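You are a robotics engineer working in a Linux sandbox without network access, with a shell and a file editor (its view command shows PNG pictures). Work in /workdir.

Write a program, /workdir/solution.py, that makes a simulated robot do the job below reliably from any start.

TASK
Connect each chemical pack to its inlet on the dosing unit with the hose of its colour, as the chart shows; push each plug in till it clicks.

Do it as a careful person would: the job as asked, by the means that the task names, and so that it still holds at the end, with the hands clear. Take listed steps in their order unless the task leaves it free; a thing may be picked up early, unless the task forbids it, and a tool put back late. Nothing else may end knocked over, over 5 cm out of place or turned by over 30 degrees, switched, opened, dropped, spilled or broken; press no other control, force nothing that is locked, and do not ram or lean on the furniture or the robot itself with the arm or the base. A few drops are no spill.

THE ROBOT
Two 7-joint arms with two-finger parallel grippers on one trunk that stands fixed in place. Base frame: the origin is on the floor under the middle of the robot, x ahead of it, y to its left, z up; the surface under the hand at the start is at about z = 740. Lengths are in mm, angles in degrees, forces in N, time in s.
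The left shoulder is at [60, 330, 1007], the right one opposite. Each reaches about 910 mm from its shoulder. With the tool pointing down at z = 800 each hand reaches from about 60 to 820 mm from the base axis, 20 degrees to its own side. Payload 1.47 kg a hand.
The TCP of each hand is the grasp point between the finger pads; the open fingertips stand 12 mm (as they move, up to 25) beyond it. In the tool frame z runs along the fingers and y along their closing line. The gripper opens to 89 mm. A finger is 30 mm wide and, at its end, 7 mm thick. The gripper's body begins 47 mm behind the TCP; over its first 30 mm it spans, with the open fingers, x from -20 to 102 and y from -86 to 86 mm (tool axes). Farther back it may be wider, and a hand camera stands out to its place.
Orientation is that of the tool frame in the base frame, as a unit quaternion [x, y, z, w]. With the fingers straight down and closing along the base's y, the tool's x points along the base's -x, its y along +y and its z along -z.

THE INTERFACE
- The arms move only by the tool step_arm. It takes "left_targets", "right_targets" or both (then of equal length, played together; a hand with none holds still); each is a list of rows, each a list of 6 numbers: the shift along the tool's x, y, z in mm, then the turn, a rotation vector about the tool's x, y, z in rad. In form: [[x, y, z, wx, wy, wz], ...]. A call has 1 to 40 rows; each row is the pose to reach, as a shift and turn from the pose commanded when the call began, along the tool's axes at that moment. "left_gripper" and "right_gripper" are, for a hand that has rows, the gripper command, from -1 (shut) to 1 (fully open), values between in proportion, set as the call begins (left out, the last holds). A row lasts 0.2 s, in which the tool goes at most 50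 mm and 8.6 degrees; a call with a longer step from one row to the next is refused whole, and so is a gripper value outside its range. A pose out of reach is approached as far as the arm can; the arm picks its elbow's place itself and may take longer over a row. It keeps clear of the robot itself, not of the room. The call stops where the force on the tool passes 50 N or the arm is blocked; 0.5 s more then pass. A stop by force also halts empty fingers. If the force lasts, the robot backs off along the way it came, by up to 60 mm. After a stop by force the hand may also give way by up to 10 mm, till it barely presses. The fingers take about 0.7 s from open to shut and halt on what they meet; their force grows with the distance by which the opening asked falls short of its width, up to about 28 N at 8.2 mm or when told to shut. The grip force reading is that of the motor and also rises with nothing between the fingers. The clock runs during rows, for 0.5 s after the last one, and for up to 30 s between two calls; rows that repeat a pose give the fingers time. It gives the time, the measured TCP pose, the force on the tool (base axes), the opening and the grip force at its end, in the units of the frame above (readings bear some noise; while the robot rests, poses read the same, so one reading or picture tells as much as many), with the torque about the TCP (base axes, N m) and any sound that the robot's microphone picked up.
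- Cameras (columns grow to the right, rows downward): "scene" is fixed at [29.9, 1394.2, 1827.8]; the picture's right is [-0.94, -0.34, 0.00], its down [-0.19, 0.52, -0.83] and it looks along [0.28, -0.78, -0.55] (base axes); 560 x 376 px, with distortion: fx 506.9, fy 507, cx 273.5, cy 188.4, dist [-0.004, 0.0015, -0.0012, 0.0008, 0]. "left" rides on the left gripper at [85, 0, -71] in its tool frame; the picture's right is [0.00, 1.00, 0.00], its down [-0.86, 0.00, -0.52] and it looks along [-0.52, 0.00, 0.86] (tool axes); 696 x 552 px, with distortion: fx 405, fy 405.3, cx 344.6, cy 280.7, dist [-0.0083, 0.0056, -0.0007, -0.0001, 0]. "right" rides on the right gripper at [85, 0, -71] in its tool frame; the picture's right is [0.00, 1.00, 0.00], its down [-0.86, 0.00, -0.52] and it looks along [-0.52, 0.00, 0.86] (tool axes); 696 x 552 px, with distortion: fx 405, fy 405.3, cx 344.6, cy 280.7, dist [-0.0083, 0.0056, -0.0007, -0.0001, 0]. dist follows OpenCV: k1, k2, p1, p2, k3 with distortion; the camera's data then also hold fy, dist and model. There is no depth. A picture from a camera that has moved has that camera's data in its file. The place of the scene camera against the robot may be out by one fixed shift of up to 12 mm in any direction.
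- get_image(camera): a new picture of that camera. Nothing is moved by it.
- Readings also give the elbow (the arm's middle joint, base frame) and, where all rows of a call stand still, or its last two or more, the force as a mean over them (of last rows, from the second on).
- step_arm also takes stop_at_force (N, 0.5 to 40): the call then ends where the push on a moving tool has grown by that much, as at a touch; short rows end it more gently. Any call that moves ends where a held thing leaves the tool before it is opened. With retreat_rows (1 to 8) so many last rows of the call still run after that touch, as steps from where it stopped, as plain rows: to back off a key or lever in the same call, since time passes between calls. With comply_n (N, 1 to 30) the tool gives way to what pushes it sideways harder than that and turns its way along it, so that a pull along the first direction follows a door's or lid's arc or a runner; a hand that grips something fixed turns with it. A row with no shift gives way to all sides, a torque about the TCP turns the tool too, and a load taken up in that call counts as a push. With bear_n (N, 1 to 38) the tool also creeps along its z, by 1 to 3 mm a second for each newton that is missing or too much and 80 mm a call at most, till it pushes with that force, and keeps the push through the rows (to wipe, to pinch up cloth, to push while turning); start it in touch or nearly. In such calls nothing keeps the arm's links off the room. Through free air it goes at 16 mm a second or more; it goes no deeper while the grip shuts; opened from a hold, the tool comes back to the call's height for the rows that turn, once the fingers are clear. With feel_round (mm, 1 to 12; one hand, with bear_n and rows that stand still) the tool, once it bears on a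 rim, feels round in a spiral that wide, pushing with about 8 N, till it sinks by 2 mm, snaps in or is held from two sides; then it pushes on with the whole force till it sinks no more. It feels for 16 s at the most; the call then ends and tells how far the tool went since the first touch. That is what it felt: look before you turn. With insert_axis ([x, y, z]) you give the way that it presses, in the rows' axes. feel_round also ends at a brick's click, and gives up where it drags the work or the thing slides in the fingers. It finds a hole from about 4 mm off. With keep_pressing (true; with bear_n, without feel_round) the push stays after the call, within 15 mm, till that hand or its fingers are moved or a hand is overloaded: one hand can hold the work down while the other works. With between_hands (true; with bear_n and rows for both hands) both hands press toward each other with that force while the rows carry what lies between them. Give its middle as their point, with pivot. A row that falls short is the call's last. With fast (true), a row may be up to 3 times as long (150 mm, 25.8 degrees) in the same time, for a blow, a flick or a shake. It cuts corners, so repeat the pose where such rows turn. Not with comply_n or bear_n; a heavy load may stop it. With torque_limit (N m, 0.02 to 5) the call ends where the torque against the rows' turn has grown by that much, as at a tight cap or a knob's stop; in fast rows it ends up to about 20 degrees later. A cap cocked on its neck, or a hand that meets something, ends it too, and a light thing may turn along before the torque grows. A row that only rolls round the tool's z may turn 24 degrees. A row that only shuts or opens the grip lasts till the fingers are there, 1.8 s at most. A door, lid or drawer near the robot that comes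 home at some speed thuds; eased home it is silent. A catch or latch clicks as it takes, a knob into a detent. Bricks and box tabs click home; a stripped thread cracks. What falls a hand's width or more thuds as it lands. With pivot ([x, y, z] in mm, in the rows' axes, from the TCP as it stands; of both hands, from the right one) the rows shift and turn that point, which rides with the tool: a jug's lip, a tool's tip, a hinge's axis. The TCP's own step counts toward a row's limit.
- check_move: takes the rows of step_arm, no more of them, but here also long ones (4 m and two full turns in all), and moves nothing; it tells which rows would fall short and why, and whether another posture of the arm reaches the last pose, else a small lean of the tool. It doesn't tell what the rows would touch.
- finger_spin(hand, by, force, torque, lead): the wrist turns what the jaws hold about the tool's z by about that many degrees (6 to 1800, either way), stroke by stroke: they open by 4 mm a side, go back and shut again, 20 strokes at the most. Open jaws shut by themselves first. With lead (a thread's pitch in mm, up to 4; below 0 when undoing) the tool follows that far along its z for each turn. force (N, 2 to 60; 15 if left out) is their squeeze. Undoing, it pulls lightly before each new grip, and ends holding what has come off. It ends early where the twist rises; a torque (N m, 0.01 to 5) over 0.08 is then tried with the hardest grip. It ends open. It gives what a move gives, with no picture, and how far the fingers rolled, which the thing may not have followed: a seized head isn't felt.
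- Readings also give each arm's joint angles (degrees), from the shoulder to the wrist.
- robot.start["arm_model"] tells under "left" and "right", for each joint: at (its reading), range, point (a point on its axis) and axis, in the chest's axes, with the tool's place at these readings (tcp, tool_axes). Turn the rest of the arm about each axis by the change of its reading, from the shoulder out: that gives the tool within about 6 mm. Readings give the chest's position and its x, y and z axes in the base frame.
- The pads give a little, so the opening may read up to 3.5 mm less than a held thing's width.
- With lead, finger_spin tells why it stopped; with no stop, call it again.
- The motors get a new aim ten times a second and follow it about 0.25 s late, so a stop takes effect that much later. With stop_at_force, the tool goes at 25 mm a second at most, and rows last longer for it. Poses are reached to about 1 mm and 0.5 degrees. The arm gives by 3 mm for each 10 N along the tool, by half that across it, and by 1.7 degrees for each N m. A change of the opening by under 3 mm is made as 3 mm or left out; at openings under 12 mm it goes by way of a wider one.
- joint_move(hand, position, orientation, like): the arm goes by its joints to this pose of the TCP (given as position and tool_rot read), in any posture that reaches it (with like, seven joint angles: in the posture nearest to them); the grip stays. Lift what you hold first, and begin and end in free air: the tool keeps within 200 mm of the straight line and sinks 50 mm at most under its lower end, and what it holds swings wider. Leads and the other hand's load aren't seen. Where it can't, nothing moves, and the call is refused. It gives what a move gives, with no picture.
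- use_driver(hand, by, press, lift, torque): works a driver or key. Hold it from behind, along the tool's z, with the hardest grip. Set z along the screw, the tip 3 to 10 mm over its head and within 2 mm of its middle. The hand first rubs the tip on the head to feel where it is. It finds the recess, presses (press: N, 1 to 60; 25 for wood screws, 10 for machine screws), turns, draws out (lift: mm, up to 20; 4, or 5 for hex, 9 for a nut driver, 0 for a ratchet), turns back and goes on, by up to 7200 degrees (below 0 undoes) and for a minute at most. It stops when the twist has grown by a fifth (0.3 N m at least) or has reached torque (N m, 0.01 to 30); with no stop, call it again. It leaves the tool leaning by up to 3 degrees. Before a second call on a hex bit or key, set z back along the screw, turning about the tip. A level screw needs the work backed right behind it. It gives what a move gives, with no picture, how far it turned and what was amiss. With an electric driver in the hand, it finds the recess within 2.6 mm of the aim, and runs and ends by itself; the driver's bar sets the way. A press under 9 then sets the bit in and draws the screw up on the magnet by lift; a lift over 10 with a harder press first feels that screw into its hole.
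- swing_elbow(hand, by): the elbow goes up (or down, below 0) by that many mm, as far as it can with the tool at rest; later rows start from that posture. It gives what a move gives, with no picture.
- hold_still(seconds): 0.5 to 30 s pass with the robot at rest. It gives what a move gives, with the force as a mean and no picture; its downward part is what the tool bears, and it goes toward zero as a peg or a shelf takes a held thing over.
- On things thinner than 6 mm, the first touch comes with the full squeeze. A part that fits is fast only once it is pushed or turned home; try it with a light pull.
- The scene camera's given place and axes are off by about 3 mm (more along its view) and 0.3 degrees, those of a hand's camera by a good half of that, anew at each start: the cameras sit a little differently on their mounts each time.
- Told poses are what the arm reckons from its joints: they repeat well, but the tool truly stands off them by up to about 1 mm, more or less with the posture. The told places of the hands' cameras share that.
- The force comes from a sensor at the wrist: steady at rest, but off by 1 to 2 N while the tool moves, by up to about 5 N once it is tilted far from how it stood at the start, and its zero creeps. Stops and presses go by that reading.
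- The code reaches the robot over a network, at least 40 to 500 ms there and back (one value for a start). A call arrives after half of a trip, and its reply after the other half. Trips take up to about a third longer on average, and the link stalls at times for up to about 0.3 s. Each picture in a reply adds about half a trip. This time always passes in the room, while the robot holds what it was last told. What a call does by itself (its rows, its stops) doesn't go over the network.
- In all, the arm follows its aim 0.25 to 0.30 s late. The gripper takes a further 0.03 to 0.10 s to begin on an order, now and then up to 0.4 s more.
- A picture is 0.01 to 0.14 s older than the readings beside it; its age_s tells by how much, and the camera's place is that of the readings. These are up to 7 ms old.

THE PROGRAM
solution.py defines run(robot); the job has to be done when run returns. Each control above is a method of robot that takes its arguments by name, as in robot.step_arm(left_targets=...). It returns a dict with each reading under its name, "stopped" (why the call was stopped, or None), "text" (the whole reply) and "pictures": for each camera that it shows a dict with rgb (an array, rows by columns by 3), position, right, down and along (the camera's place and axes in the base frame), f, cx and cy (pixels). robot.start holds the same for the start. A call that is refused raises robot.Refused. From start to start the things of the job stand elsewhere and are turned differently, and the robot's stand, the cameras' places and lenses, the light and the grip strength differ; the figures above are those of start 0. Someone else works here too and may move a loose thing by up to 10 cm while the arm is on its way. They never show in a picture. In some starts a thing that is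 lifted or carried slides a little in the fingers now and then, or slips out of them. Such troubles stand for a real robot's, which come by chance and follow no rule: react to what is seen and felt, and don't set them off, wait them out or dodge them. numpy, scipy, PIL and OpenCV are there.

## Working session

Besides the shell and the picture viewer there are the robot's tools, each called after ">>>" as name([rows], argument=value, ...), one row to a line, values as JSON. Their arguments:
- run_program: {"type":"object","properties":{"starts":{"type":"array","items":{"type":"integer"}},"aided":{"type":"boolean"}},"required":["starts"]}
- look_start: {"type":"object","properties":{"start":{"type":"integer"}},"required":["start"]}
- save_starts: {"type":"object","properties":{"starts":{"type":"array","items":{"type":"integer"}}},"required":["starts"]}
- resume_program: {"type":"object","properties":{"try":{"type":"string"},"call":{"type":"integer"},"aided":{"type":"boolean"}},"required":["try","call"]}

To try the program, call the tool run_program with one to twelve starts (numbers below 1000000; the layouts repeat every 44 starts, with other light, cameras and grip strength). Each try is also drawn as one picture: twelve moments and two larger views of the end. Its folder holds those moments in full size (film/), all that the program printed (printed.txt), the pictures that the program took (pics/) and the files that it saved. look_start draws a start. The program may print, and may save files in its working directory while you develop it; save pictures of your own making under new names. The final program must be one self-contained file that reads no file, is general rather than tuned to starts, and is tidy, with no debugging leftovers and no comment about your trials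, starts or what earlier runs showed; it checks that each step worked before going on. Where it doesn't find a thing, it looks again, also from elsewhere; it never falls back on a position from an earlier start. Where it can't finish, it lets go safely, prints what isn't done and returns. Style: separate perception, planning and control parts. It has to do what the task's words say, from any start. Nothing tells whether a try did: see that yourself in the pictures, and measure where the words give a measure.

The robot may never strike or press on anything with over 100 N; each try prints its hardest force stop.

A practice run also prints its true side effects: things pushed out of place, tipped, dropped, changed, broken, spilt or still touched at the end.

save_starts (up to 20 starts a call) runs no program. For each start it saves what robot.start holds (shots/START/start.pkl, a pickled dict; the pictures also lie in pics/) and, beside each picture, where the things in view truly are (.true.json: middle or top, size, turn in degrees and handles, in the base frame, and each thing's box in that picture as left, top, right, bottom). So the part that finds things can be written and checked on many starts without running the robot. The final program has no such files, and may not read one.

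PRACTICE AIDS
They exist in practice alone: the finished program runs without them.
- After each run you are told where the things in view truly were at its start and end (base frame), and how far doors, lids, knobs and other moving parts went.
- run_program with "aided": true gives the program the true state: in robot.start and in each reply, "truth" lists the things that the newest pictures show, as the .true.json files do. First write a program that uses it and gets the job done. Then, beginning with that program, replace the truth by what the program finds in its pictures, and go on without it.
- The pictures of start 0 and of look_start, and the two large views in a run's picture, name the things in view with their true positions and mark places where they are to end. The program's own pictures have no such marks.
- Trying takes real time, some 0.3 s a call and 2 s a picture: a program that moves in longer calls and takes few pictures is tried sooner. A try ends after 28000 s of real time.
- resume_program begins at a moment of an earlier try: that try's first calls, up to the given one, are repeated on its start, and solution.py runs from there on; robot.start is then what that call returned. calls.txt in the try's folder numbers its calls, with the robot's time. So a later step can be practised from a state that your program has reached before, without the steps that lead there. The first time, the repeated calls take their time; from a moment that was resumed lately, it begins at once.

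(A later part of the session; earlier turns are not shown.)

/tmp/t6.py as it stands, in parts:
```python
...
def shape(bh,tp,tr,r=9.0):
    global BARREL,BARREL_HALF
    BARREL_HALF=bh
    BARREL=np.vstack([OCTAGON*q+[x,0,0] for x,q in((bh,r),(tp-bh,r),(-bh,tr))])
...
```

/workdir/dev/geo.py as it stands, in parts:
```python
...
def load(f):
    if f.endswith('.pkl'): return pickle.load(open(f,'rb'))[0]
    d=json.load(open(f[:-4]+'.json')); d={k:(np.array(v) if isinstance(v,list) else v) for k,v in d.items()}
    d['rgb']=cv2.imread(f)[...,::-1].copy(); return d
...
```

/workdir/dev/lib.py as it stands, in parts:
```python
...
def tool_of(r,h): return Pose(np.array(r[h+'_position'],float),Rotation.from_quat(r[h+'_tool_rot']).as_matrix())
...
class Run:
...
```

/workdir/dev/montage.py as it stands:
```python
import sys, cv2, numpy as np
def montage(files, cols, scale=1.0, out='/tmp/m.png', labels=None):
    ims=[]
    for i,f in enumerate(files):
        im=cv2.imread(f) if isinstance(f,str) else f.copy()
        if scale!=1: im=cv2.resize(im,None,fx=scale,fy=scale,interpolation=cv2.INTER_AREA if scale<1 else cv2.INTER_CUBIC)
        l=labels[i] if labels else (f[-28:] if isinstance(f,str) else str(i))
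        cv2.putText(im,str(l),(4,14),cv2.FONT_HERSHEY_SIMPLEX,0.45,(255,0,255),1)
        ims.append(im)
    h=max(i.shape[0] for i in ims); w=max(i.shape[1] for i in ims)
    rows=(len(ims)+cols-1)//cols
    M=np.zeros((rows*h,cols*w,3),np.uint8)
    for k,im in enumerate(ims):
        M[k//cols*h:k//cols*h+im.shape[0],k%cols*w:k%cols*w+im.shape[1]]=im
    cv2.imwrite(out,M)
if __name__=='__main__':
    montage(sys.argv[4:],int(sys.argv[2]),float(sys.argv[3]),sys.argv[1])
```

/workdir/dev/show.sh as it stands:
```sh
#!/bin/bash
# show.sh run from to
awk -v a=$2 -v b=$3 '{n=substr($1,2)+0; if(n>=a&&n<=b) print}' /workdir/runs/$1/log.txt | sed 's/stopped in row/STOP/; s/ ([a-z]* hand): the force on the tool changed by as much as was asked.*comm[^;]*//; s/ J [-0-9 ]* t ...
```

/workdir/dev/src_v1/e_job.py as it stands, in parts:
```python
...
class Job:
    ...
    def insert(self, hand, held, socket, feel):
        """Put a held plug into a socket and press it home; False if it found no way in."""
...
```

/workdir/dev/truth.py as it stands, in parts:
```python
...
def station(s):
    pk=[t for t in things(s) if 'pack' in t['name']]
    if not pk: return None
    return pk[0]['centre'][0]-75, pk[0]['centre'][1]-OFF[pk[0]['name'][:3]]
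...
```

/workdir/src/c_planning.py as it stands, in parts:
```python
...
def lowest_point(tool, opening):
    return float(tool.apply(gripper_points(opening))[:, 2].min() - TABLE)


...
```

View /workdir/runs/010_start0/film.png

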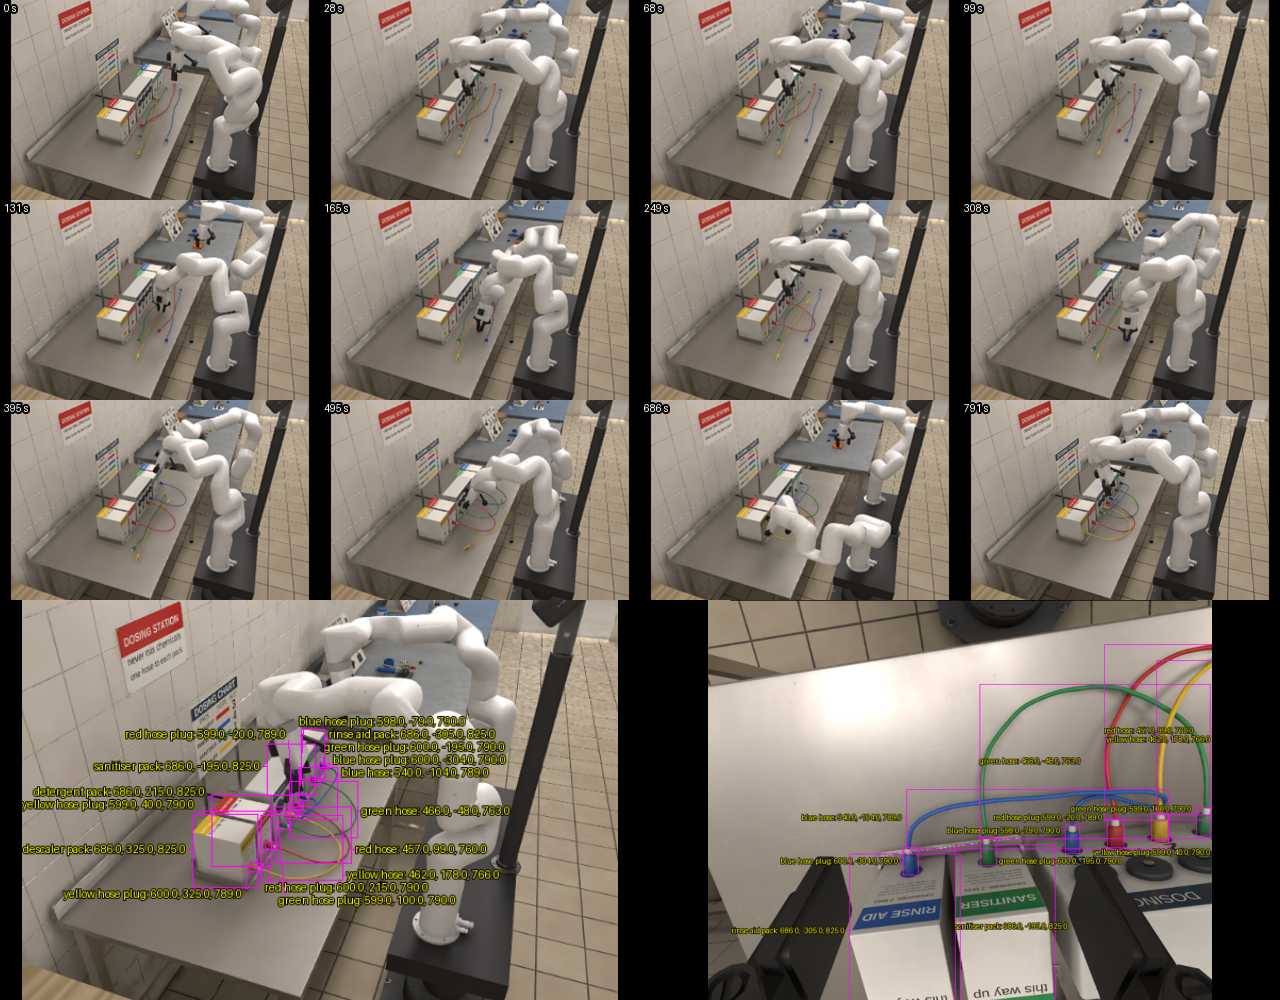

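```bash
cd /workdir; grep -v '  \. ' runs/010_start0/log.txt | cut -c1-210 | grep -v 'fit table' | head -150
```

```text
#6 < camera_error P(1.0 -0.3 0.2|-0.1 0.0 0.0)
#6 < camera_error P(-1.2 -2.5 0.2|-0.2 0.0 0.0)
#6 < find_packs {red:[610.5 213.9 790.8], yellow:[614.5 324.6 789.4], green:[608.5 -195.4 791.1], blue:[612.0 -305.5 789.1]}
#21 < read_chart {red:1, yellow:2, green:3, blue:0}
#24 < look_over Scene(g:539,274/97 b:378,257/97 r:571,176/64 g:563,-304/-90 y:583,-151/-76 b:449,-320/-84 y:490,419/93 r:514,-382/-77)
#24 < hoses_in_order ((b, b), (r, r), (y, y), (g, g))
#24 < next_grasps (Grasp(shift green right P(556.1 -303.6 770.6|-90.3 0.2 18.0) c2.3 b0))
#28 < inspect_plug Grasp(shift green right P(553.1 -301.4 771.6|-89.7 0.2 25.0) c3.5 b0)
#31 < descend 0.00
#35 < descend 0.54
#38 > unwind (right)
#42 < look_over Scene(r:571,176/64 g:534,310/100 b:378,257/97 g:527,-261/-98 y:582,-151/-76 b:449,-319/-83 y:490,420/93 r:513,-381/-77)
#42 < hoses_in_order ((b, b), (r, r), (y, y), (g, g))
#42 < next_grasps (Grasp(drag red left P(540.8 117.7 767.7|65.3 0.0 -7.0) c15.9 b66))
#45 < inspect_hose Grasp(drag red left P(544.6 121.4 765.9|65.8 -0.0 0.0) c14.0 b61)
#48 < descend 0.00
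#52 < descend 0.00
#58 < look_over Scene(r:448,188/77 g:533,310/100 b:378,257/97 g:527,-261/-98 y:582,-151/-76 b:449,-320/-83 y:489,419/93 r:513,-375/-75)
#58 < hoses_in_order ((r, r), (b, b), (y, y), (g, g))
#58 < next_grasps (Grasp(drag yellow left P(533.2 5.2 765.9|108.4 -0.0 0.0) c17.5 b164))
#61 < inspect_hose Grasp(drag yellow left P(541.2 -30.7 767.7|108.0 -0.0 -7.0) c18.6 b127)
#64 < descend 0.00
#68 < descend 0.00
#74 < look_over Scene(r:448,188/77 g:533,310/101 b:378,257/97 g:527,-262/-98 y:495,-135/-93 b:449,-319/-83 y:486,444/97 r:513,-375/-75)
#74 < hoses_in_order ((r, r), (b, b), (y, y), (g, g))
#74 < next_grasps (Grasp(plug red left P(445.1 175.2 770.4|76.8 26.5 0.0) c0.0 b0), Grasp(plug red right P(509.5 -363.0 770.5|-74.6 25.9 0.0) c0.0 b0))
#78 < inspect_plug Grasp(plug red left P(444.4 175.0 770.2|76.4 26.1 0.0) c0.0 b0)
#81 < descend 0.00
#86 < inspect_plug Grasp(plug red right P(509.4 -363.0 770.2|-72.5 25.7 0.0) c0.0 b0)
#89 < descend 0.00
#90 > connect ()
#94 held 94 red P(0.1 0.0 0.2|-0.0 0.5 -0.0)
#94 hole 94 [-0.0 -0.1 -0.1]
#96 held 96 red P(0.1 0.0 0.2|0.0 0.0 0.0)
#96 hole 96 [0.0 1.6 -1.2]
#96 > enter (Hold(left red-pack@[609.2 214.1 789.9]:empty P(-1.5 0.0 25.4|-0.0 -26.7 0.0)))
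#101 < push empty depth 7.70 F [-3.1 0.0 -0.6]
#101 > enter (Hold(right red-inlet@[610.2 -19.6 788.4]:empty P(-2.2 0.0 25.6|-0.0 -26.0 0.0)))
#109 < push empty depth 7.16 F [-12.4 -2.0 2.0]
#109 > press_home (Hold(left red-pack@[609.2 214.1 789.9]:entered P(-1.5 0.0 25.4|-0.0 -26.7 0.0)))
#116 < push clicked depth 16.46 F [-12.5 0.8 1.3]
#122 > press_home (Hold(right red-inlet@[610.2 -19.6 788.4]:entered P(-2.2 0.0 25.6|-0.0 -26.0 0.0)))
#125 < push clicked depth 12.14 F [-12.5 -0.6 0.3]
#135 < look_over Scene(g:533,310/101 b:378,257/97 g:527,-262/-98 y:495,-135/-93 b:449,-320/-83 y:486,444/97)
#135 < hoses_in_order ((b, b), (y, y), (g, g))
#135 < next_grasps (Grasp(shift green left P(533.3 310.1 767.5|100.6 0.1 0.0) c0.0 b0))
#139 < inspect_plug Grasp(shift green left P(528.7 308.5 768.9|100.8 0.1 -10.0) c1.2 b0)
#142 < descend 0.00
#146 < descend 0.00
#149 > unwind (left)
#150 > unwind (right)
#154 < look_over Scene(b:378,257/97 g:539,-197/-89 y:495,-135/-93 g:532,383/86 b:450,-320/-83 y:486,443/97)
#154 < hoses_in_order ((b, b), (g, g), (y, y))
#154 < next_grasps (Grasp(plug blue left P(379.6 244.5 770.6|97.2 25.6 0.0) c0.0 b0), Grasp(plug blue right P(448.0 -306.9 770.5|-83.4 26.1 0.0) c0.0 b0))
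#158 < inspect_plug Grasp(plug blue left P(378.4 243.3 770.2|96.2 26.2 0.0) c0.0 b0)
#161 < descend 0.00
#166 < inspect_plug Grasp(plug blue right P(448.2 -306.0 770.2|-82.7 25.8 0.0) c0.0 b0)
#169 < descend 0.00
#170 > connect ()
#175 held 175 blue P(0.0 0.0 0.0|-0.0 0.5 0.0)
#175 hole 175 [0.0 0.5 0.2]
#177 held 177 blue P(0.0 0.0 0.0|0.0 0.0 0.0)
#177 hole 177 [0.0 0.4 -0.3]
#177 > enter (Hold(left blue-inlet@[609.5 -80.6 789.9]:empty P(-1.1 0.0 24.7|-0.0 -26.5 0.0)))
#181 < push empty depth 8.50 F [-5.1 0.6 0.0]
#181 > enter (Hold(right blue-pack@[610.9 -304.4 788.5]:empty P(-2.1 -0.0 24.8|-0.0 -25.9 0.0)))
#189 < push empty depth 7.14 F [-12.9 0.5 3.9]
#189 > press_home (Hold(left blue-inlet@[609.5 -80.6 789.9]:entered P(-1.1 0.0 24.7|-0.0 -26.5 0.0)))
#196 < push clicked depth 14.94 F [-11.7 2.3 0.5]
#202 > press_home (Hold(right blue-pack@[610.9 -304.4 788.5]:entered P(-2.1 -0.0 24.8|-0.0 -25.9 0.0)))
#205 < push clicked depth 12.79 F [-11.1 -0.1 0.5]
#212 > unwind (right)
#216 < look_over Scene(g:539,-197/-90 y:495,-135/-92 g:532,382/86 y:485,443/97)
#216 < hoses_in_order ((g, g), (y, y))
#216 < next_grasps (Grasp(plug green left P(531.1 369.7 770.4|85.7 26.2 0.0) c0.0 b0), Grasp(plug green right P(538.9 -184.2 770.3|-89.8 27.0 0.0) c0.0 b0))
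#220 < inspect_plug Grasp(plug green left P(529.8 369.9 770.2|85.7 26.0 0.0) c0.0 b0)
#223 < descend 0.00
#228 < inspect_plug Grasp(plug green right P(539.2 -183.6 770.2|-88.2 25.7 0.0) c0.0 b0)
#231 < descend 0.00
#232 > connect ()
#236 held 236 green P(0.1 0.0 0.4|0.0 0.0 0.0)
#236 hole 236 [0.0 0.0 0.2]
#238 held 238 green P(0.0 0.0 0.0|0.0 0.0 0.0)
#238 hole 238 [-0.0 -0.0 -0.3]
#238 > enter (Hold(left green-inlet@[611.6 99.3 789.5]:empty P(-1.7 -0.0 24.3|-0.0 -25.8 0.0)))
#245 < push empty depth 7.26 F [-9.4 1.0 2.1]
#245 > enter (Hold(right green-pack@[610.2 -194.6 788.6]:empty P(-2.5 0.0 25.4|-0.0 -25.8 0.0)))
#253 < push empty depth 7.10 F [-12.1 -0.2 2.6]
#253 > press_home (Hold(left green-inlet@[611.6 99.3 789.5]:entered P(-1.7 -0.0 24.3|-0.0 -25.8 0.0)))
#259 < push clicked depth 12.92 F [-11.8 1.5 1.4]
#265 > press_home (Hold(right green-pack@[610.2 -194.6 788.6]:entered P(-2.5 0.0 25.4|-0.0 -25.8 0.0)))
#269 < push clicked depth 13.20 F [-14.4 -0.4 0.6]
#279 < look_over Scene(y:398,-183/-63 y:463,357/62)
#279 < hoses_in_order ((y, y))
#279 < next_grasps (Grasp(shift yellow right P(395.1 -184.7 769.1|-62.8 0.6 10.0) c1.1 b0))
#283 < inspect_plug Grasp(shift yellow right P(401.2 -180.5 769.0|-62.8 0.1 -10.0) c1.1 b0)
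#286 < descend 0.00
#290 < descend 0.00
#293 > unwind (left)
#297 < look_over Scene(y:418,-192/-66 y:463,355/60)
#297 < hoses_in_order ((y, y))
#297 < next_grasps (Grasp(plug yellow left P(456.6 343.5 770.5|60.4 26.1 0.0) c0.0 b0), Grasp(plug yellow right P(412.4 -180.6 770.3|-65.8 26.9 0.0) c0.0 b0))
#301 < inspect_plug Grasp(plug yellow left P(455.7 343.6 770.2|60.9 26.0 0.0) c0.0 b0)
#304 < descend 0.00
#309 < inspect_plug Grasp(plug yellow right P(412.4 -180.1 770.2|-66.0 26.0 0.0) c0.0 b0)
#312 < descend 0.00
#313 > connect ()
#317 held 317 yellow P(0.0 0.0 0.0|0.0 0.0 0.0)
#317 hole 317 [-0.0 -0.5 1.2]
#319 held 319 yellow P(-0.1 0.0 -0.2|0.0 0.0 0.0)
#319 hole 319 [0.0 1.3 -0.8]
#319 > enter (Hold(left yellow-pack@[614.5 324.6 789.5]:empty P(-1.8 0.0 25.1|-0.0 -26.4 0.0)))
#328 < push empty depth 7.38 F [-13.7 1.3 2.2]
#328 > enter (Hold(right yellow-inlet@[610.9 40.2 788.7]:empty P(-1.9 0.0 25.2|-0.0 -25.6 0.0)))
#337 < push empty depth 7.00 F [-14.2 -2.7 2.8]
#337 > press_home (Hold(left yellow-pack@[614.5 324.6 789.5]:entered P(-1.8 0.0 25.1|-0.0 -26.4 0.0)))
#341 < push clicked depth 11.62 F [-9.0 -0.2 0.5]
#347 > press_home (Hold(right yellow-inlet@[610.9 40.2 788.7]:entered P(-1.9 0.0 25.2|-0.0 -25.6 0.0)))
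#349 < push clicked depth 11.84 F [-11.9 -1.1 0.6]
#354 > check_all ()
#358 fit socket (358) Plug(red P(597.3 214.8 789.9|-2.0 0.2 -1.7) q0.55) delta P(2.1 0.6 0.0|-1.8 0.2 -1.7)
#358 fit socket (358) Plug(yellow P(604.2 323.9 789.5|-1.0 -0.2 2.7) q0.27) delta P(3.6 -0.7 0.0|-0.8 -0.2 2.7)
#360 fit socket (360) Plug(yellow P(599.3 39.2 788.7|0.2 -0.7 -1.6) q0.88) delta P(2.5 -1.1 0.0|0.4 -0.7 -1.6)
#360 fit socket (360) Plug(green P(598.8 99.7 789.5|0.0 -0.8 9.1) q0.87) delta P(1.2 0.4 0.0|0.2 -0.8 9.1)
#364 fit socket (364) Plug(green P(604.8 -194.3 788.7|-0.8 -0.0 3.8) q0.35) delta P(8.6 0.3 0.0|-0.7 -0.0 3.8)
#364 fit socket (364) Plug(blue P(600.9 -302.6 788.5|1.5 -0.7 -7.7) q0.47) delta P(4.0 1.7 -0.0|1.7 -0.7 -7.7)
#366 fit socket (366) Plug(red P(596.5 -19.7 788.4|0.2 -0.8 4.8) q0.88) delta P(0.3 -0.1 0.0|0.4 -0.8 4.8)
#366 fit socket (366) Plug(blue P(595.7 -78.7 789.9|-2.4 -0.7 -5.6) q0.88) delta P(0.2 1.9 -0.0|-2.2 -0.7 -5.6)
#367 > press_again (yellow-pack@[614.5 324.6 789.5]:entered)
#370 fit socket (370) Plug(yellow P(598.5 325.5 789.5|-0.4 -0.2 0.5) q0.45) delta P(-2.0 0.9 -0.0|-0.2 -0.2 0.5)
#370 fit socket (370) Plug(yellow P(598.4 325.4 789.5|-0.6 0.1 -0.1) q0.45) delta P(2.9 0.8 0.0|-0.4 0.1 -0.1)
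#370 < check_socket Plug(yellow P(598.5 325.5 789.5|-0.4 -0.2 0.5) q0.45)
#373 < descend 0.00
#374 > press_home (Hold(left yellow-pack@[614.5 324.6 789.5]:entered P(-3.8 0.0 25.7|-0.0 -26.0 0.0)))
#380 < push entered depth 11.86 F [-30.7 3.9 4.2]
#386 > press_again (yellow-pack@[614.5 324.6 789.5]:entered)
#388 fit socket (388) Plug(yellow P(608.0 325.3 789.5|-1.2 -0.1 3.0) q0.23) delta P(7.5 0.7 0.1|-1.0 -0.1 3.0)
#388 fit socket (388) Plug(yellow P(598.1 325.7 789.5|-0.6 0.0 -0.2) q0.47) delta P(2.6 1.1 0.0|-0.4 0.0 -0.2)
#388 < check_socket Plug(yellow P(598.1 325.7 789.5|-0.6 0.0 -0.2) q0.47)
#391 < descend 0.00
#392 > press_home (Hold(left yellow-pack@[614.5 324.6 789.5]:entered P(-3.8 0.0 25.7|-0.0 -26.0 0.0)))
#398 < push entered depth 12.01 F [-30.6 3.8 5.4]
#404 > press_again (yellow-pack@[614.5 324.6 789.5]:entered)
#406 fit socket (406) Plug(yellow P(609.5 324.7 789.5|-0.4 0.1 2.9) q0.31) delta P(9.0 0.1 0.0|-0.2 0.1 2.9)
#406 fit socket (406) Plug(yellow P(598.4 325.2 789.5|-0.2 0.0 -0.6) q0.45) delta P(2.9 0.6 0.0|-0.0 0.0 -0.6)
#406 < check_socket Plug(yellow P(598.4 325.2 789.5|-0.2 0.0 -0.6) q0.45)
#409 < descend 0.00
#410 > press_home (Hold(left yellow-pack@[614.5 324.6 789.5]:entered P(-3.8 0.0 25.7|-0.0 -26.0 0.0)))
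#416 < push entered depth 12.01 F [-31.0 4.2 5.4]
#421 > press_again (green-pack@[610.2 -194.6 788.6]:entered)
```

```bash
cd /workdir; cat > dev/hl.sh <<'EOF'
#!/bin/bash
# hl.sh run [from to]: terse log
awk -v a=${2:-0} -v b=${3:-99999} '{n=substr($1,2)+0; if(n>=a&&n<=b) print}' /workdir/runs/$1/log.txt | grep -v '  \. \|fit table\|descend 0.00\|hoses_in_order\|> enter\|> press_home\|> connect\|camera_error\|find_packs\|read_chart\|< inspect_plug\|fit socket' | sed 's/Grasp//g; s/\.[0-9]\([ |)]\)/\1/g' | cut -c1-${4:-170}
EOF
chmod +x dev/hl.sh; dev/hl.sh 010_start6 | grep -v 'held \|hole '
```

```text
#24 < look_over Scene(r:330,245/95 g:449,289/97 b:298,348/87 b:269,-233/-93 y:487,-193/-88 y:403,381/91 g:395,-285/-98 r:379,-333/-85)
#24 < next_grasps ((shift red right P(379 -333 767|-85 0 0) c0 b0))
#35 < descend 0.56
#41 < look_over Scene(r:330,236/95 b:298,348/87 b:269,-233/-93 y:486,-193/-88 g:449,289/97 g:395,-285/-98 y:403,381/91 r:378,-342/-86)
#41 < next_grasps ((shift green left P(445 288 769|97 -0 -10) c1 b0))
#58 < look_over Scene(r:330,230/95 g:384,210/104 b:298,348/87 b:268,-233/-93 y:486,-193/-88 y:403,381/91 g:421,-360/-104 r:362,-349/-91)
#58 < next_grasps ((drag yellow left P(441 79 765|98 -0 0) c21 b277))
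#61 < inspect_hose (drag yellow left P(443 51 767|99 0 -7) c22 b248)
#72 > unwind (left)
#76 < look_over Scene(r:330,230/95 b:298,348/87 y:464,-182/-70 b:268,-233/-93 g:384,210/104 g:421,-360/-105 y:404,388/89 r:361,-349/-91)
#76 < next_grasps ((shift green left P(383 209 772|103 -0 0) c1 b0))
#87 < descend 0.46
#93 < look_over Scene(r:330,230/95 g:362,200/101 b:298,348/87 y:463,-185/-74 b:269,-233/-93 y:404,390/89 r:362,-349/-92 g:423,-363/-102)
#93 < next_grasps ((drag red left P(336 159 765|96 -0 0) c14 b72))
#96 < inspect_hose (drag red left P(339 129 765|90 -0 0) c15 b102)
#109 < look_over Scene(r:335,245/98 b:298,348/87 y:464,-185/-74 b:269,-233/-93 g:363,200/102 g:423,-363/-102 y:404,390/89 r:362,-333/-92)
#109 < next_grasps ((shift red left P(335 245 767|98 0 0) c0 b0))
#126 < look_over Scene(r:341,246/98 g:363,201/102 b:298,348/87 y:463,-185/-74 b:269,-233/-93 g:423,-363/-102 y:404,390/89 r:362,-334/-92)
#126 < next_grasps ((shift green left P(369 202 770|101 -0 18) c2 b0))
#144 < look_over Scene(r:340,245/98 g:358,306/102 b:298,348/87 y:450,-171/-83 b:269,-233/-93 g:441,-269/-83 y:401,408/91 r:362,-334/-92)
#144 < next_grasps ((shift yellow right P(446 -171 769|-82 -0 10) c1 b0))
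#161 < look_over Scene(r:341,245/98 g:359,306/98 b:298,348/87 y:322,-178/-100 b:269,-233/-93 g:441,-269/-83 y:404,395/92 r:362,-334/-93)
#161 < next_grasps ((shift green right P(440 -269 767|-82 0 0) c0 b0))
#178 < look_over Scene(r:341,245/98 g:366,266/96 b:298,348/87 y:321,-179/-102 b:268,-233/-93 y:404,395/91 r:362,-334/-93 g:426,-311/-82)
#178 < next_grasps ((shift red left P(330 243 771|97 0 -25) c3 b0))
#195 < look_over Scene(r:329,229/98 g:366,266/95 b:298,348/87 y:321,-179/-104 b:268,-233/-93 y:404,394/91 r:361,-348/-95 g:426,-311/-82)
#195 < next_grasps ((plug blue left P(297 334 770|87 26 0) c0 b0), (plug blue right P(268 -220 770|-92 26 0) c0 b0))
#222 < push empty depth 7.17 F [-4 0 1.2]
#226 < push empty depth 8.35 F [-2 0 -1.5]
#233 < push clicked depth 13.75 F [-12 1 0.1]
#243 < push clicked depth 16.35 F [-9 0 -2.0]
#250 > unwind (left)
#254 < look_over Scene(r:329,229/98 g:366,266/96 y:322,-179/-103 y:404,395/91 g:426,-311/-82 r:362,-348/-95)
#254 < next_grasps ((shift green right P(426 -311 767|-81 0 0) c0 b0))
#271 < look_over Scene(r:329,230/98 g:369,241/94 y:322,-179/-104 y:404,395/91 r:362,-348/-95 g:426,-337/-82)
#271 < next_grasps ((plug yellow left P(404 382 770|90 26 0) c0 b0), (plug yellow right P(324 -166 770|-104 25 -0) c0 b0))
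#285 < descend 10.55
#285 TROUBLE the fingers came down on something
#285 > make_safe ()
#286 > bring_back ()
#289 > unwind (right)
#293 < look_over Scene(r:329,230/98 g:370,241/94 y:328,-179/-102 y:405,395/90 r:361,-348/-95 g:426,-336/-81)
#293 < next_grasps ((shift yellow right P(327 -179 767|-102 -0 0) c0 b0))
#310 < look_over Scene(r:329,230/98 g:370,241/94 y:330,-172/-103 y:407,402/89 r:361,-348/-95 g:426,-336/-82)
#310 < next_grasps ((shift yellow right P(326 -171 769|-102 -0 10) c1 b0))
#327 < look_over Scene(r:329,230/98 g:369,241/94 y:333,-173/-102 y:409,402/88 r:361,-348/-95 g:425,-336/-82)
#327 < next_grasps ((drag yellow right P(341 -121 765|-98 -0 0) c13 b53))
#329 < inspect_hose (drag yellow right P(345 -94 765|-98 -0 0) c14 b80)
#342 < look_over Scene(r:329,230/98 g:369,241/94 y:331,-164/-103 r:362,-348/-95 y:403,410/88 g:426,-337/-82)
#342 < next_grasps ((drag yellow right P(347 -92 765|-102 -0 0) c14 b74))
#344 < inspect_hose (drag yellow right P(343 -95 767|-103 -0 7) c16 b70)
#357 < look_over Scene(r:329,229/98 g:369,240/94 y:332,-164/-102 r:362,-348/-95 y:404,411/87 g:426,-336/-81)
#357 < next_grasps ((shift yellow right P(335 -164 769|-101 -0 -10) c1 b0))
#368 < descend 0.23
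#374 < look_over Scene(r:329,229/98 g:369,240/94 y:328,-165/-102 y:404,409/88 r:361,-348/-95 g:425,-336/-81)
#374 < next_grasps ((drag yellow right P(340 -92 767|-101 -0 7) c16 b74))
#376 < inspect_hose (drag yellow right P(338 -116 765|-103 -0 0) c13 b49)
#389 < look_over Scene(r:329,229/98 g:369,241/94 y:331,-163/-102 y:404,411/88 r:361,-348/-95 g:426,-336/-82)
#389 < next_grasps ((shift yellow right P(324 -162 770|-102 -0 18) c2 b0))
#402 > make_safe ()
#403 END
```

```bash
cd /workdir; dev/hl.sh 010_start2 | grep -v 'held \|hole ' | head -90
```

```text
#24 < look_over Scene(r:386,306/90 g:524,372/85 b:306,313/92 y:430,-94/-98 g:470,-205/-95 b:320,-265/-89 r:378,-272/-92 y:507,479/82)
#24 < next_grasps ((shift yellow left P(506 479 767|82 0 0) c0 b0))
#38 > unwind (left)
#42 < look_over Scene(r:386,306/90 g:524,372/85 b:306,313/92 y:430,-94/-98 g:470,-205/-95 b:319,-265/-89 r:378,-272/-92 y:486,482/83)
#42 < next_grasps ((shift green left P(513 373 771|84 0 -25) c3 b0))
#56 > unwind (left)
#60 < look_over Scene(r:386,306/89 b:306,313/92 y:430,-94/-98 g:477,-155/-89 b:319,-265/-89 r:378,-272/-92 g:436,422/91 y:485,482/84)
#60 < next_grasps ((shift red right P(378 -272 767|-91 -0 0) c0 b0))
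#77 < look_over Scene(r:385,281/90 b:306,313/91 y:429,-94/-98 g:477,-154/-90 b:319,-264/-89 g:436,422/91 y:485,482/83 r:372,-296/-93)
#77 < next_grasps ((plug blue left P(305 300 770|91 25 0) c0 b0), (plug blue right P(319 -251 770|-89 26 0) c0 b0))
#103 < push empty depth 8.20 F [-5 0 0.5]
#109 < push empty depth 7.69 F [-6 -0 2.6]
#116 < push clicked depth 14.46 F [-14 2 1.5]
#126 < push clicked depth 14.85 F [-11 0 2.2]
#133 > unwind (right)
#137 < look_over Scene(r:385,282/90 g:477,-155/-89 y:430,-94/-98 g:436,423/91 y:485,482/84 r:372,-296/-93)
#137 < next_grasps ((plug red left P(384 269 770|89 25 0) c0 b0), (plug red right P(372 -283 770|-92 26 0) c0 b0))
#164 < push empty depth 8.24 F [-5 -0 1.1]
#167 < push empty depth 7.61 F [-3 0 0.6]
#171 < push clicked depth 14.79 F [-8 -0 0.5]
#183 < push clicked depth 14.52 F [-12 -1 0.4]
#190 > unwind (left)
#194 < look_over Scene(y:429,-94/-98 g:477,-155/-89 g:437,423/91 y:486,482/84)
#194 < next_grasps ((plug green left P(436 410 770|91 26 0) c0 b0), (plug green right P(477 -142 770|-89 25 0) c0 b0))
#219 < push empty depth 7.93 F [-3 -0 0.9]
#225 < push empty depth 7.46 F [-8 -0 2.1]
#231 < push clicked depth 14.75 F [-11 -0 0.7]
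#241 < push clicked depth 14.28 F [-11 -0 1.2]
#251 < look_over Scene(y:348,-135/-65 y:452,386/54)
#251 < next_grasps ((shift yellow right P(348 -134 767|-64 0 0) c0 b0))
#258 < descend 5.15
#258 TROUBLE the fingers came down on something
#258 > make_safe ()
#264 < look_over Scene(y:348,-136/-67 y:452,386/54)
#264 < next_grasps ((plug yellow left P(444 375 770|54 25 -0) c0 b0), (plug yellow right P(343 -124 770|-67 26 0) c0 b0))
#276 TROUBLE the yellow plug is hemmed in
#276 > make_safe ()
#277 > bring_back ()
#283 < look_over Scene(y:348,-136/-67 y:453,386/53)
#283 < next_grasps ((shift yellow right P(344 -137 769|-67 0 10) c1 b0))
#294 < descend 0.33
#300 < look_over Scene(y:368,-143/-69 y:451,384/50)
#300 < next_grasps ((drag yellow right P(327 -37 765|-68 -0 0) c15 b113))
#303 < inspect_hose (drag yellow right P(327 -49 767|-67 -0 7) c17 b102)
#316 < look_over Scene(y:363,-145/-71 y:444,386/51)
#316 < next_grasps ((drag yellow right P(317 -13 765|-74 -0 0) c16 b139))
#319 < inspect_hose (drag yellow right P(325 -50 767|-67 -0 7) c17 b102)
#332 < look_over Scene(y:366,-146/-75 y:444,385/51)
#332 < next_grasps ((shift yellow right P(365 -145 767|-74 1 0) c0 b0))
#349 < look_over Scene(y:367,-145/-75 y:444,385/51)
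#349 < next_grasps ((drag yellow left P(332 -45 765|110 -0 0) c16 b105))
#352 < inspect_hose (drag yellow left P(319 -10 765|107 -0 0) c16 b143)
#365 < look_over Scene(y:361,-148/-78 y:444,385/51)
#365 < next_grasps ((shift yellow right P(357 -148 769|-78 0 10) c1 b0))
#376 < descend 1.16
#382 < look_over Scene(y:367,-147/-77 y:444,387/52)
#382 < next_grasps ((drag yellow right P(334 -40 765|-76 -0 0) c15 b111))
#385 < inspect_hose (drag yellow right P(323 -11 767|-77 -0 7) c18 b142)
#398 < look_over Scene(y:362,-148/-80 y:438,391/54)
#398 < next_grasps ((drag yellow right P(330 -14 765|-79 -0 0) c16 b138))
#401 < inspect_hose (drag yellow right P(332 -48 767|-78 -0 7) c17 b104)
#414 < look_over Scene(y:376,-146/-76 y:442,390/53)
#414 < next_grasps ((plug yellow left P(434 379 770|53 26 0) c0 b0), (plug yellow right P(373 -133 770|-75 25 0) c0 b0))
#440 < push empty depth 9.35 F [-5 -0 0.1]
#444 < push empty depth 8.34 F [-2 -0 -0.6]
#449 < push clicked depth 16.79 F [-10 -0 -1.3]
#462 < push clicked depth 15.14 F [-14 -2 0.3]
#468 > check_all ()
#481 > press_again (green-pack@[559 -145 790.0]:entered)
#483 < check_socket Plug(green P(546 -144 790|-0 -0 -0) q0.45)
#496 < push entered depth 16.94 F [-29 -1 5.8]
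#502 > press_again (blue-pack@[559 -255 789.9]:entered)
#504 < check_socket Plug(blue P(546 -253 789|-1 0 -1) q0.42)
#517 < push entered depth 16.63 F [-30 -1 6.7]
#523 > check_all ()
#536 > press_again (green-pack@[559 -145 790.0]:entered)
#538 < check_socket Plug(green P(546 -144 790|-0 -0 -0) q0.43)
#551 < push entered depth 16.85 F [-29 -2 5.8]
#557 > make_safe ()
#558 END
```

```bash
cd /workdir; ls runs/010_start6 | tr '\n' ' '; cat > dev/mont.py <<'EOF'
import sys, cv2, numpy as np
run=sys.argv[1]; ns=[int(a) for a in sys.argv[2:]]
ims=[]
for n in ns:
    im=cv2.imread(f'/workdir/runs/{run}/p{n:03d}.png'); cv2.putText(im,str(n),(5,25),0,0.8,(0,0,255),2); ims.append(im)
cols=2 if len(ims)<=4 else 3
while len(ims)%cols: ims.append(ims[0]*0)
m=np.vstack([np.hstack(ims[i:i+cols]) for i in range(0,len(ims),cols)])
k=min(1,1400/m.shape[1]); m=cv2.resize(m,None,fx=k,fy=k,interpolation=cv2.INTER_AREA)
cv2.imwrite('/workdir/dev/m.png',m)
EOF
python3 dev/mont.py 010_start6 23 24 270 271 280 282; dev/show.sh 010_start6 278 289
```

```text
calls.txt film film.png log.txt p002.png p003.png p005.png p006.png p008.png p009.png p011.png p012.png p016.png p018.png p021.png p023.png p024.png p026.png p028.png p040.png p041.png p043.png p045.png p057.png p058.png p061.png p075.png p076.png p078.png p080.png p092.png p093.png p096.png p108.png p109.png p111.png p113.png p125.png p126.png p129.png p131.png p143.png p144.png p146.png p148.png p160.png p161.png p163.png p165.png p177.png p178.png p180.png p182.png p194.png p195.png p197.png p199.png p205.png p207.png p215.png p217.png p253.png p254.png p256.png p258.png p270.png p271.png p273.png p275.png p281.png p283.png p292.png p293.png p295.png p297.png p309.png p310.png p312.png p314.png p326.png p327.png p329.png p341.png p342.png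 p344.png p356.png p357.png p359.png p361.png p373.png p374.png p376.png p388.png p389.png p391.png p393.png pics printed.txt replies.pkl solution.py start.pkl states.txt #278    . l 6 P(405.3 382.2 770.4|90.5 25.6 -0.2) F [-0.8 1.0 1.3] o23.7 t557/677  
#278 < descend 0.00
#279    . l 3 P(405.3 382.3 770.5|90.6 25.7 0.3) F [-1.1 1.3 1.6] o17.8 t559/679  
#280    . r 19 P(286.2 -202.5 868.7|-103.9 -12.2 -0.1) F [-0.2 0.6 0.0] o23.7 t563/686  
#282    . r 8 P(325.6 -165.0 831.2|-104.3 26.0 -0.1) F [-0.5 0.2 -0.2] o23.7 t566/692  
#283 fit table (281, 283) Plug(yellow P(322.1 -177.4 749.6|-104.1 -0.4 0.3) q0.94) delta P(-0.1 -0.2 0.6|-0.1 -0.2 0.4)
#283 < inspect_plug Grasp(plug yellow right P(325.2 -165.1 770.8|-104.1 26.3 0.0) c0.0 b0)
#284    . r 1 P(325.2 -165.5 830.8|-104.3 26.0 -0.1) F [-0.5 0.1 -0.2] o23.7 t568/695  
#285    . r 11 P(325.8 -165.6 781.3|-103.9 26.5 -0.1) F [-0.4 0.3 0.0] o23.7 t571/702 STOP 11
#285 < descend 10.55
#285 TROUBLE the fingers came down on something
#285 > make_safe ()
#286    . r 7 P(323.8 -165.9 1030.5|-103.8 26.3 -0.0) F [-0.2 0.1 -0.3] o23.7 t573/706  
#286 > bring_back ()
#287    . l 3 P(405.3 382.2 770.5|90.6 25.7 0.3) F [-0.9 1.1 1.3] o27.8 t575/708  
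#288    . l 6 P(405.7 356.0 824.6|90.6 25.7 0.3) F [-0.9 0.8 1.3] o27.8 t577/709  
#289    . l 6 P(406.3 356.1 1030.0|90.5 25.7 0.1) F [-0.8 1.1 1.3] o27.8 t579/711  
#289 > unwind (right)[ WARN:0@0.036] global loadsave.cpp:275 findDecoder imread_('/workdir/runs/010_start6/p280.png'): can't open/read file: check file path/integrity
[ WARN:0@0.036] global loadsave.cpp:275 findDecoder imread_('/workdir/runs/010_start6/p282.png'): can't open/read file: check file path/integrity
Traceback (most recent call last):
  File "/workdir/dev/mont.py", line 8, in <module>
    m=np.vstack([np.hstack(ims[i:i+cols]) for i in range(0,len(ims),cols)])
                 ~~~~~~~~~^^^^^^^^^^^^^^^
ValueError: all the input arrays must have same number of dimensions, but the array at index 0 has 3 dimension(s) and the array at index 1 has 1 dimension(s)
```

View /workdir/dev/m.png

```text
The path /workdir/dev/m.png does not exist. Please provide a valid path.
```

```bash
cd /workdir; python3 dev/mont.py 010_start6 23 24 270 271 281 283
```

```text
(no output)
```

View /workdir/dev/m.png

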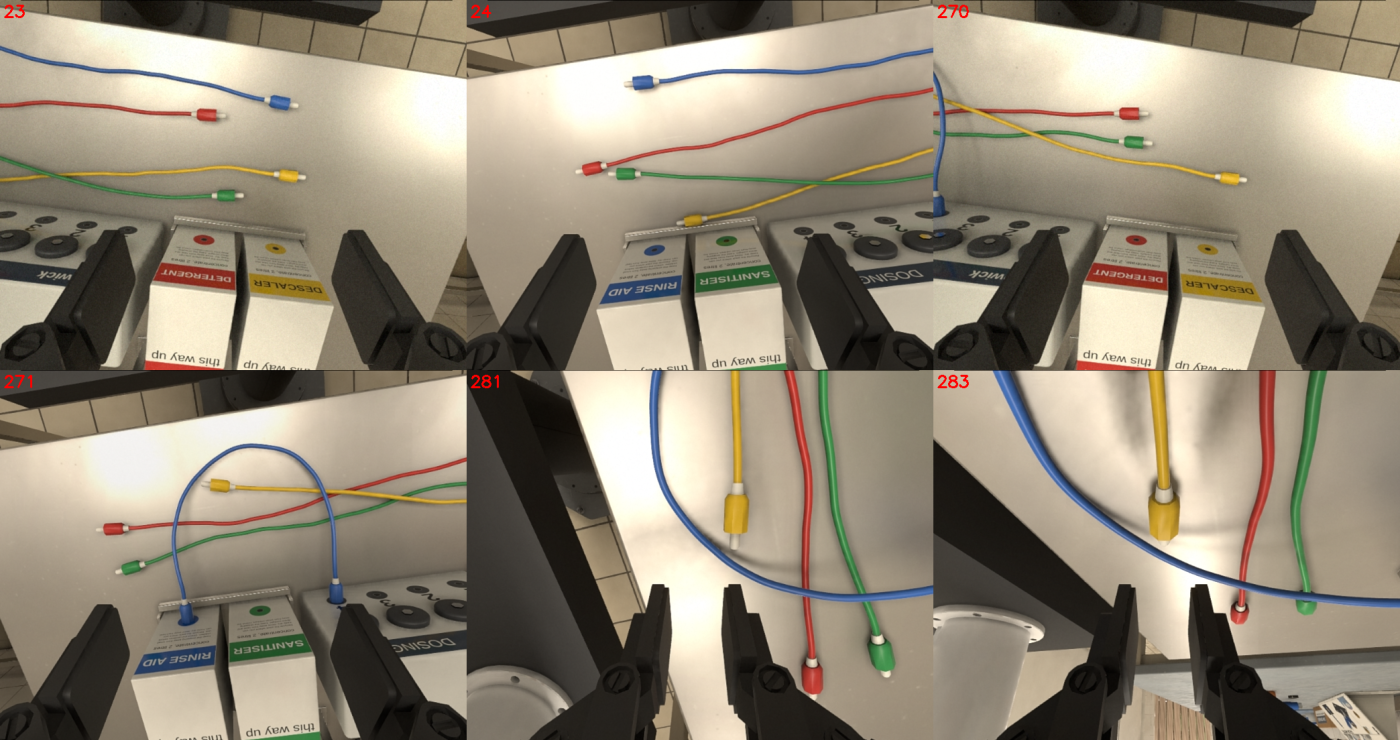

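```bash
cd /workdir; cat > dev/t1.py <<'EOF'
exec(open('/workdir/dev/lib.py').read())
for name in ('010_start0','010_start2','010_start6','010_start9'):
    r=Run(name)
    for n in range(1,len(r.R)):
        c,a,rep=r.R[n]
        if c=='step_arm' and rep['stopped'] and a.get('stop_at_force') in (3.0,4.0,12.0):
            h='left' if 'left_targets' in a else 'right'
            k=n-1
            while h+'_wrist_force' not in r.R[k][2]: k-=1
            print(name[4:],n,h[0],a['stop_at_force'],len(a[h+'_targets']),rep['stopped'][11:18],np.round(np.array(rep[h+'_wrist_force'])-r.R[k][2][h+'_wrist_force'],1),'low %.1f'%lowest_point(tool_of(rep,h),24))
r=Run('010_start6'); print(r.R[285][2]['text'][:900])
EOF
python3 dev/t1.py; python3 dev/mont.py 010_start2 250 251 253 255 269 275
```

```text
start0 35 r 3.0 6 row 6 ( [0.2 0.4 0.1] low 9.1
start2 258 r 3.0 6 row 5 ( [-1.3 -0.5  1.6] low 5.6
start2 294 r 3.0 6 row 6 ( [-0.2  0.4  1. ] low 4.7
start2 376 r 3.0 6 row 6 ( [-0.1 -0.4  0.5] low 3.7
start6 35 r 3.0 6 row 6 ( [0.1 0.2 0.4] low 4.9
start6 87 l 3.0 6 row 6 ( [0.2 0.  0.3] low 7.1
start6 285 r 4.0 11 row 11  [0.1 0.2 0.2] low 11.8
start6 368 r 3.0 6 row 6 ( [0.2 0.1 0.4] low 7.0
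t: 571.2
left_position: [405.3, 382.2, 770.5]
left_tool_rot: [0.693, -0.686, -0.16, -0.155]
left_wrist_force: [-1.0, 1.0, 1.7]
left_ft_torque: [-0.23, -0.1, -0.02]
left_opening: 17.8
left_grasp_force: 28.1
left_joint angles: [44.6, 6.7, -42.6, 150.8, -41.6, 33.0, -50.3]
left_elbow: [137.0, 304.1, 1293.9]
right_position: [325.8, -165.6, 781.3]
right_tool_rot: [0.766, 0.6, -0.181, 0.141]
right_wrist_force: [-0.4, 0.3, 0.0]
right_ft_torque: [-0.04, -0.05, 0.03]
right_opening: 23.7
right_grasp_force: 0.1
right_joint angles: [-24.0, 18.7, 64.7, 140.4, -35.8, 61.3, -7.5]
right_elbow: [184.0, -332.9, 1277.0]
right joints allow a turn about the tool's z of: [190.0, -190.0]
chest position: [-0.0, -0.1, 1006.9]
chest axes: [[1.0, 0.0, 0.0], [0.0, 1.0, 0.0], [0.0, 0.0, 1.0]]
stopped in row 11 (right hand): the force on the tool changed by as much as was asked; the commanded pose now lies on the row[ WARN:0@0.033] global loadsave.cpp:275 findDecoder imread_('/workdir/runs/010_start2/p269.png'): can't open/read file: check file path/integrity
[ WARN:0@0.034] global loadsave.cpp:275 findDecoder imread_('/workdir/runs/010_start2/p275.png'): can't open/read file: check file path/integrity
Traceback (most recent call last):
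  File "/workdir/dev/mont.py", line 8, in <module>
    m=np.vstack([np.hstack(ims[i:i+cols]) for i in range(0,len(ims),cols)])
                 ~~~~~~~~~^^^^^^^^^^^^^^^
ValueError: all the input arrays must have same number of dimensions, but the array at index 0 has 3 dimension(s) and the array at index 1 has 1 dimension(s)
```

```bash
cd /workdir; python3 dev/mont.py 010_start2 250 251 253 255 274 276; dev/hl.sh 010_start9 | grep -v 'held \|hole \|push empty' | cut -c1-150 | head -48
```

```text
#24 < look_over Scene(r:494,244/85 y:421,348/82 y:340,-225/-98 g:517,-154/-89 b:327,-94/-94 g:510,425/91 r:445,-332/-95 b:369,483/86)
#24 < next_grasps ((shift red left P(490 244 769|85 0 -10) c1 b0))
#41 < look_over Scene(r:471,237/85 y:421,348/82 y:340,-225/-98 b:327,-94/-94 g:516,-154/-89 g:510,425/90 r:445,-340/-96 b:369,483/86)
#41 < next_grasps ((shift green left P(502 424 770|90 0 -18) c2 b0))
#55 > unwind (left)
#59 < look_over Scene(r:471,236/85 y:340,-225/-98 b:327,-94/-94 y:421,348/82 g:514,-151/-90 b:369,482/86 r:445,-340/-96 g:475,425/92)
#59 < next_grasps ((shift green right P(506 -151 770|-90 -0 18) c2 b0))
#76 < look_over Scene(r:471,236/86 y:340,-225/-98 g:428,-129/-98 b:328,-94/-94 y:421,348/82 g:478,443/97 r:445,-340/-96 b:369,482/86)
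#76 < next_grasps ((shift red left P(474 235 769|85 0 10) c1 b0))
#93 < look_over Scene(r:447,237/90 y:340,-225/-98 g:428,-129/-99 b:328,-94/-94 y:421,348/82 g:478,444/97 r:446,-339/-96 b:369,483/86)
#93 < next_grasps ((shift yellow right P(339 -225 767|-97 0 0) c0 b0))
#110 < look_over Scene(r:447,237/90 y:414,298/81 g:428,-129/-99 b:327,-94/-94 y:335,-275/-97 b:369,482/86 r:445,-339/-95 g:478,444/97)
#110 < next_grasps ((plug blue left P(368 469 770|86 25 0) c0 b0), (plug blue right P(328 -81 770|-93 25 0) c0 b0))
#152 < push clicked depth 13.39 F [-11 1 1.6]
#160 < push clicked depth 13.11 F [-11 -0 1.7]
#167 > unwind (right)
#171 < look_over Scene(r:447,237/90 y:414,298/81 g:428,-129/-99 g:478,444/96 y:335,-275/-97 r:446,-339/-96)
#171 < next_grasps ((plug yellow left P(412 286 770|80 25 0) c0 b0), (plug yellow right P(336 -262 770|-97 25 0) c0 b0))
#209 < push clicked depth 16.37 F [-10 0 -1.5]
#219 < push clicked depth 13.16 F [-11 -1 0.0]
#229 < look_over Scene(r:447,237/90 g:428,-129/-99 g:478,444/97 r:446,-339/-96)
#229 < next_grasps ((plug green left P(479 431 770|96 26 0) c0 b0), (plug green right P(430 -116 770|-98 26 0) c0 b0))
#269 < push clicked depth 13.80 F [-9 -0 -0.4]
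#279 < push clicked depth 14.01 F [-11 -0 1.2]
#286 > unwind (right)
#290 < look_over Scene(r:456,-353/-89 r:285,192/110)
#290 < next_grasps ((plug red left P(289 180 770|110 25 0) c0 b0), (plug red right P(456 -339 770|-89 26 0) c0 b0))
#334 < push clicked depth 13.67 F [-10 0 0.2]
#343 < push clicked depth 12.28 F [-12 -1 1.2]
#348 > check_all ()
#361 > press_again (red-pack@[560 265 790.2]:entered)
#364 < check_socket Plug(red P(545 264 790|0 0 -0) q0.43)
#378 < push entered depth 16.06 F [-30 1 5.6]
#384 > check_all ()
#395 > press_again (red-pack@[560 265 790.2]:entered)
#398 < check_socket Plug(red P(546 265 790|0 0 -0) q0.43)
#411 < push entered depth 15.82 F [-31 0 5.7]
#417 > check_all ()
#428 > press_again (red-pack@[560 265 790.2]:entered)
#431 < check_socket Plug(red P(546 265 790|0 0 -0) q0.43)
#445 < push entered depth 17.12 F [-33 0 5.8]
#451 > check_all ()
#462 > unwind (right)
#466 < look_over Scene()
#466 < next_grasps ()
#466 > unwind (left)
#470 < look_over Scene()
#470 < next_grasps ()
```

View /workdir/dev/m.png

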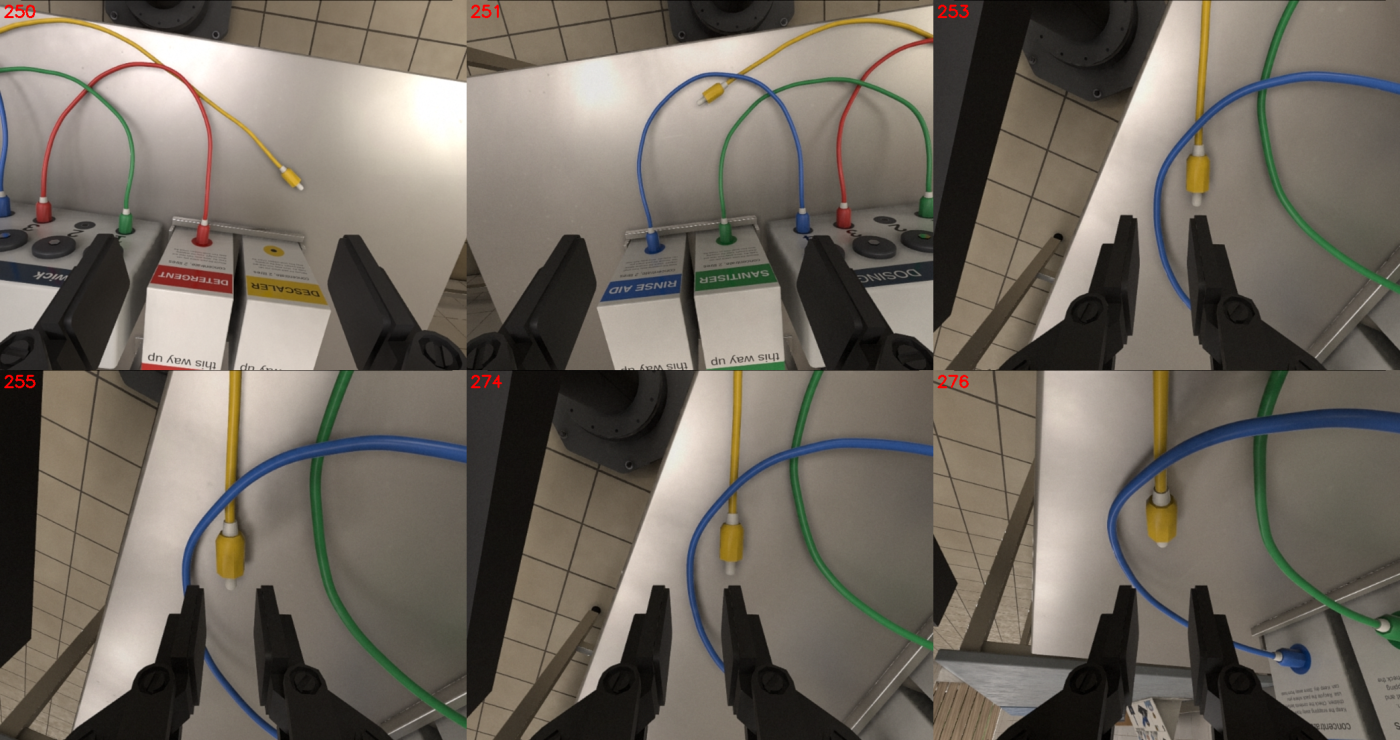

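```bash
cd /workdir; cat dev/truth.py; cat > dev/t2.py <<'EOF'
import json,glob,sys
sys.path.insert(0,'/workdir/dev')
from truth import station
for s in range(30):
    F,c=station(s)
    things={}
    for f in glob.glob(f'/workdir/shots/{s}/pics/*.true.json'):
        d=json.load(open(f)); d=d if isinstance(d,list) else d.get('things',d)
        for t in d:
            if 'plug' in t['name']: things.setdefault(t['name'][0],set()).add(tuple(t['middle']))
    print('%2d'%s,F,'%4d'%c,' | '.join(k+' '+' '.join('%3d,%4d%s'%(F-p[0],p[1]-c,'' if abs(p[2]-749)<2 else '^%d'%(p[2]-749)) for p in sorted(things.get(k,[]),key=lambda p:-p[1])) for k in 'bryg'))
EOF
python3 dev/t2.py
```

```text
import json,glob,numpy as np
OFF={'des':315,'det':205,'san':-205,'rin':-315}
def things(s):
    T={}
    for f in glob.glob(f'/workdir/shots/{s}/**/*.true.json',recursive=True):
        d=json.load(open(f))
        if isinstance(d,dict): d=[v for v in d.values() if isinstance(v,list) and v and isinstance(v[0],dict)][0]
        for t in d:
            if 'centre' in t: T[(t['name'],tuple(t['centre']))]=t
    return list(T.values())
def station(s):
    pk=[t for t in things(s) if 'pack' in t['name']]
    if not pk: return None
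    return pk[0]['centre'][0]-75, pk[0]['centre'][1]-OFF[pk[0]['name'][:3]]
def plugs(s): return [(t['name'].split()[0],np.array(t['centre'],float)) for t in things(s) if 'plug' in t['name']]Traceback (most recent call last):
  File "/workdir/dev/t2.py", line 5, in <module>
    F,c=station(s)
    ^^^
TypeError: cannot unpack non-iterable NoneType object
```

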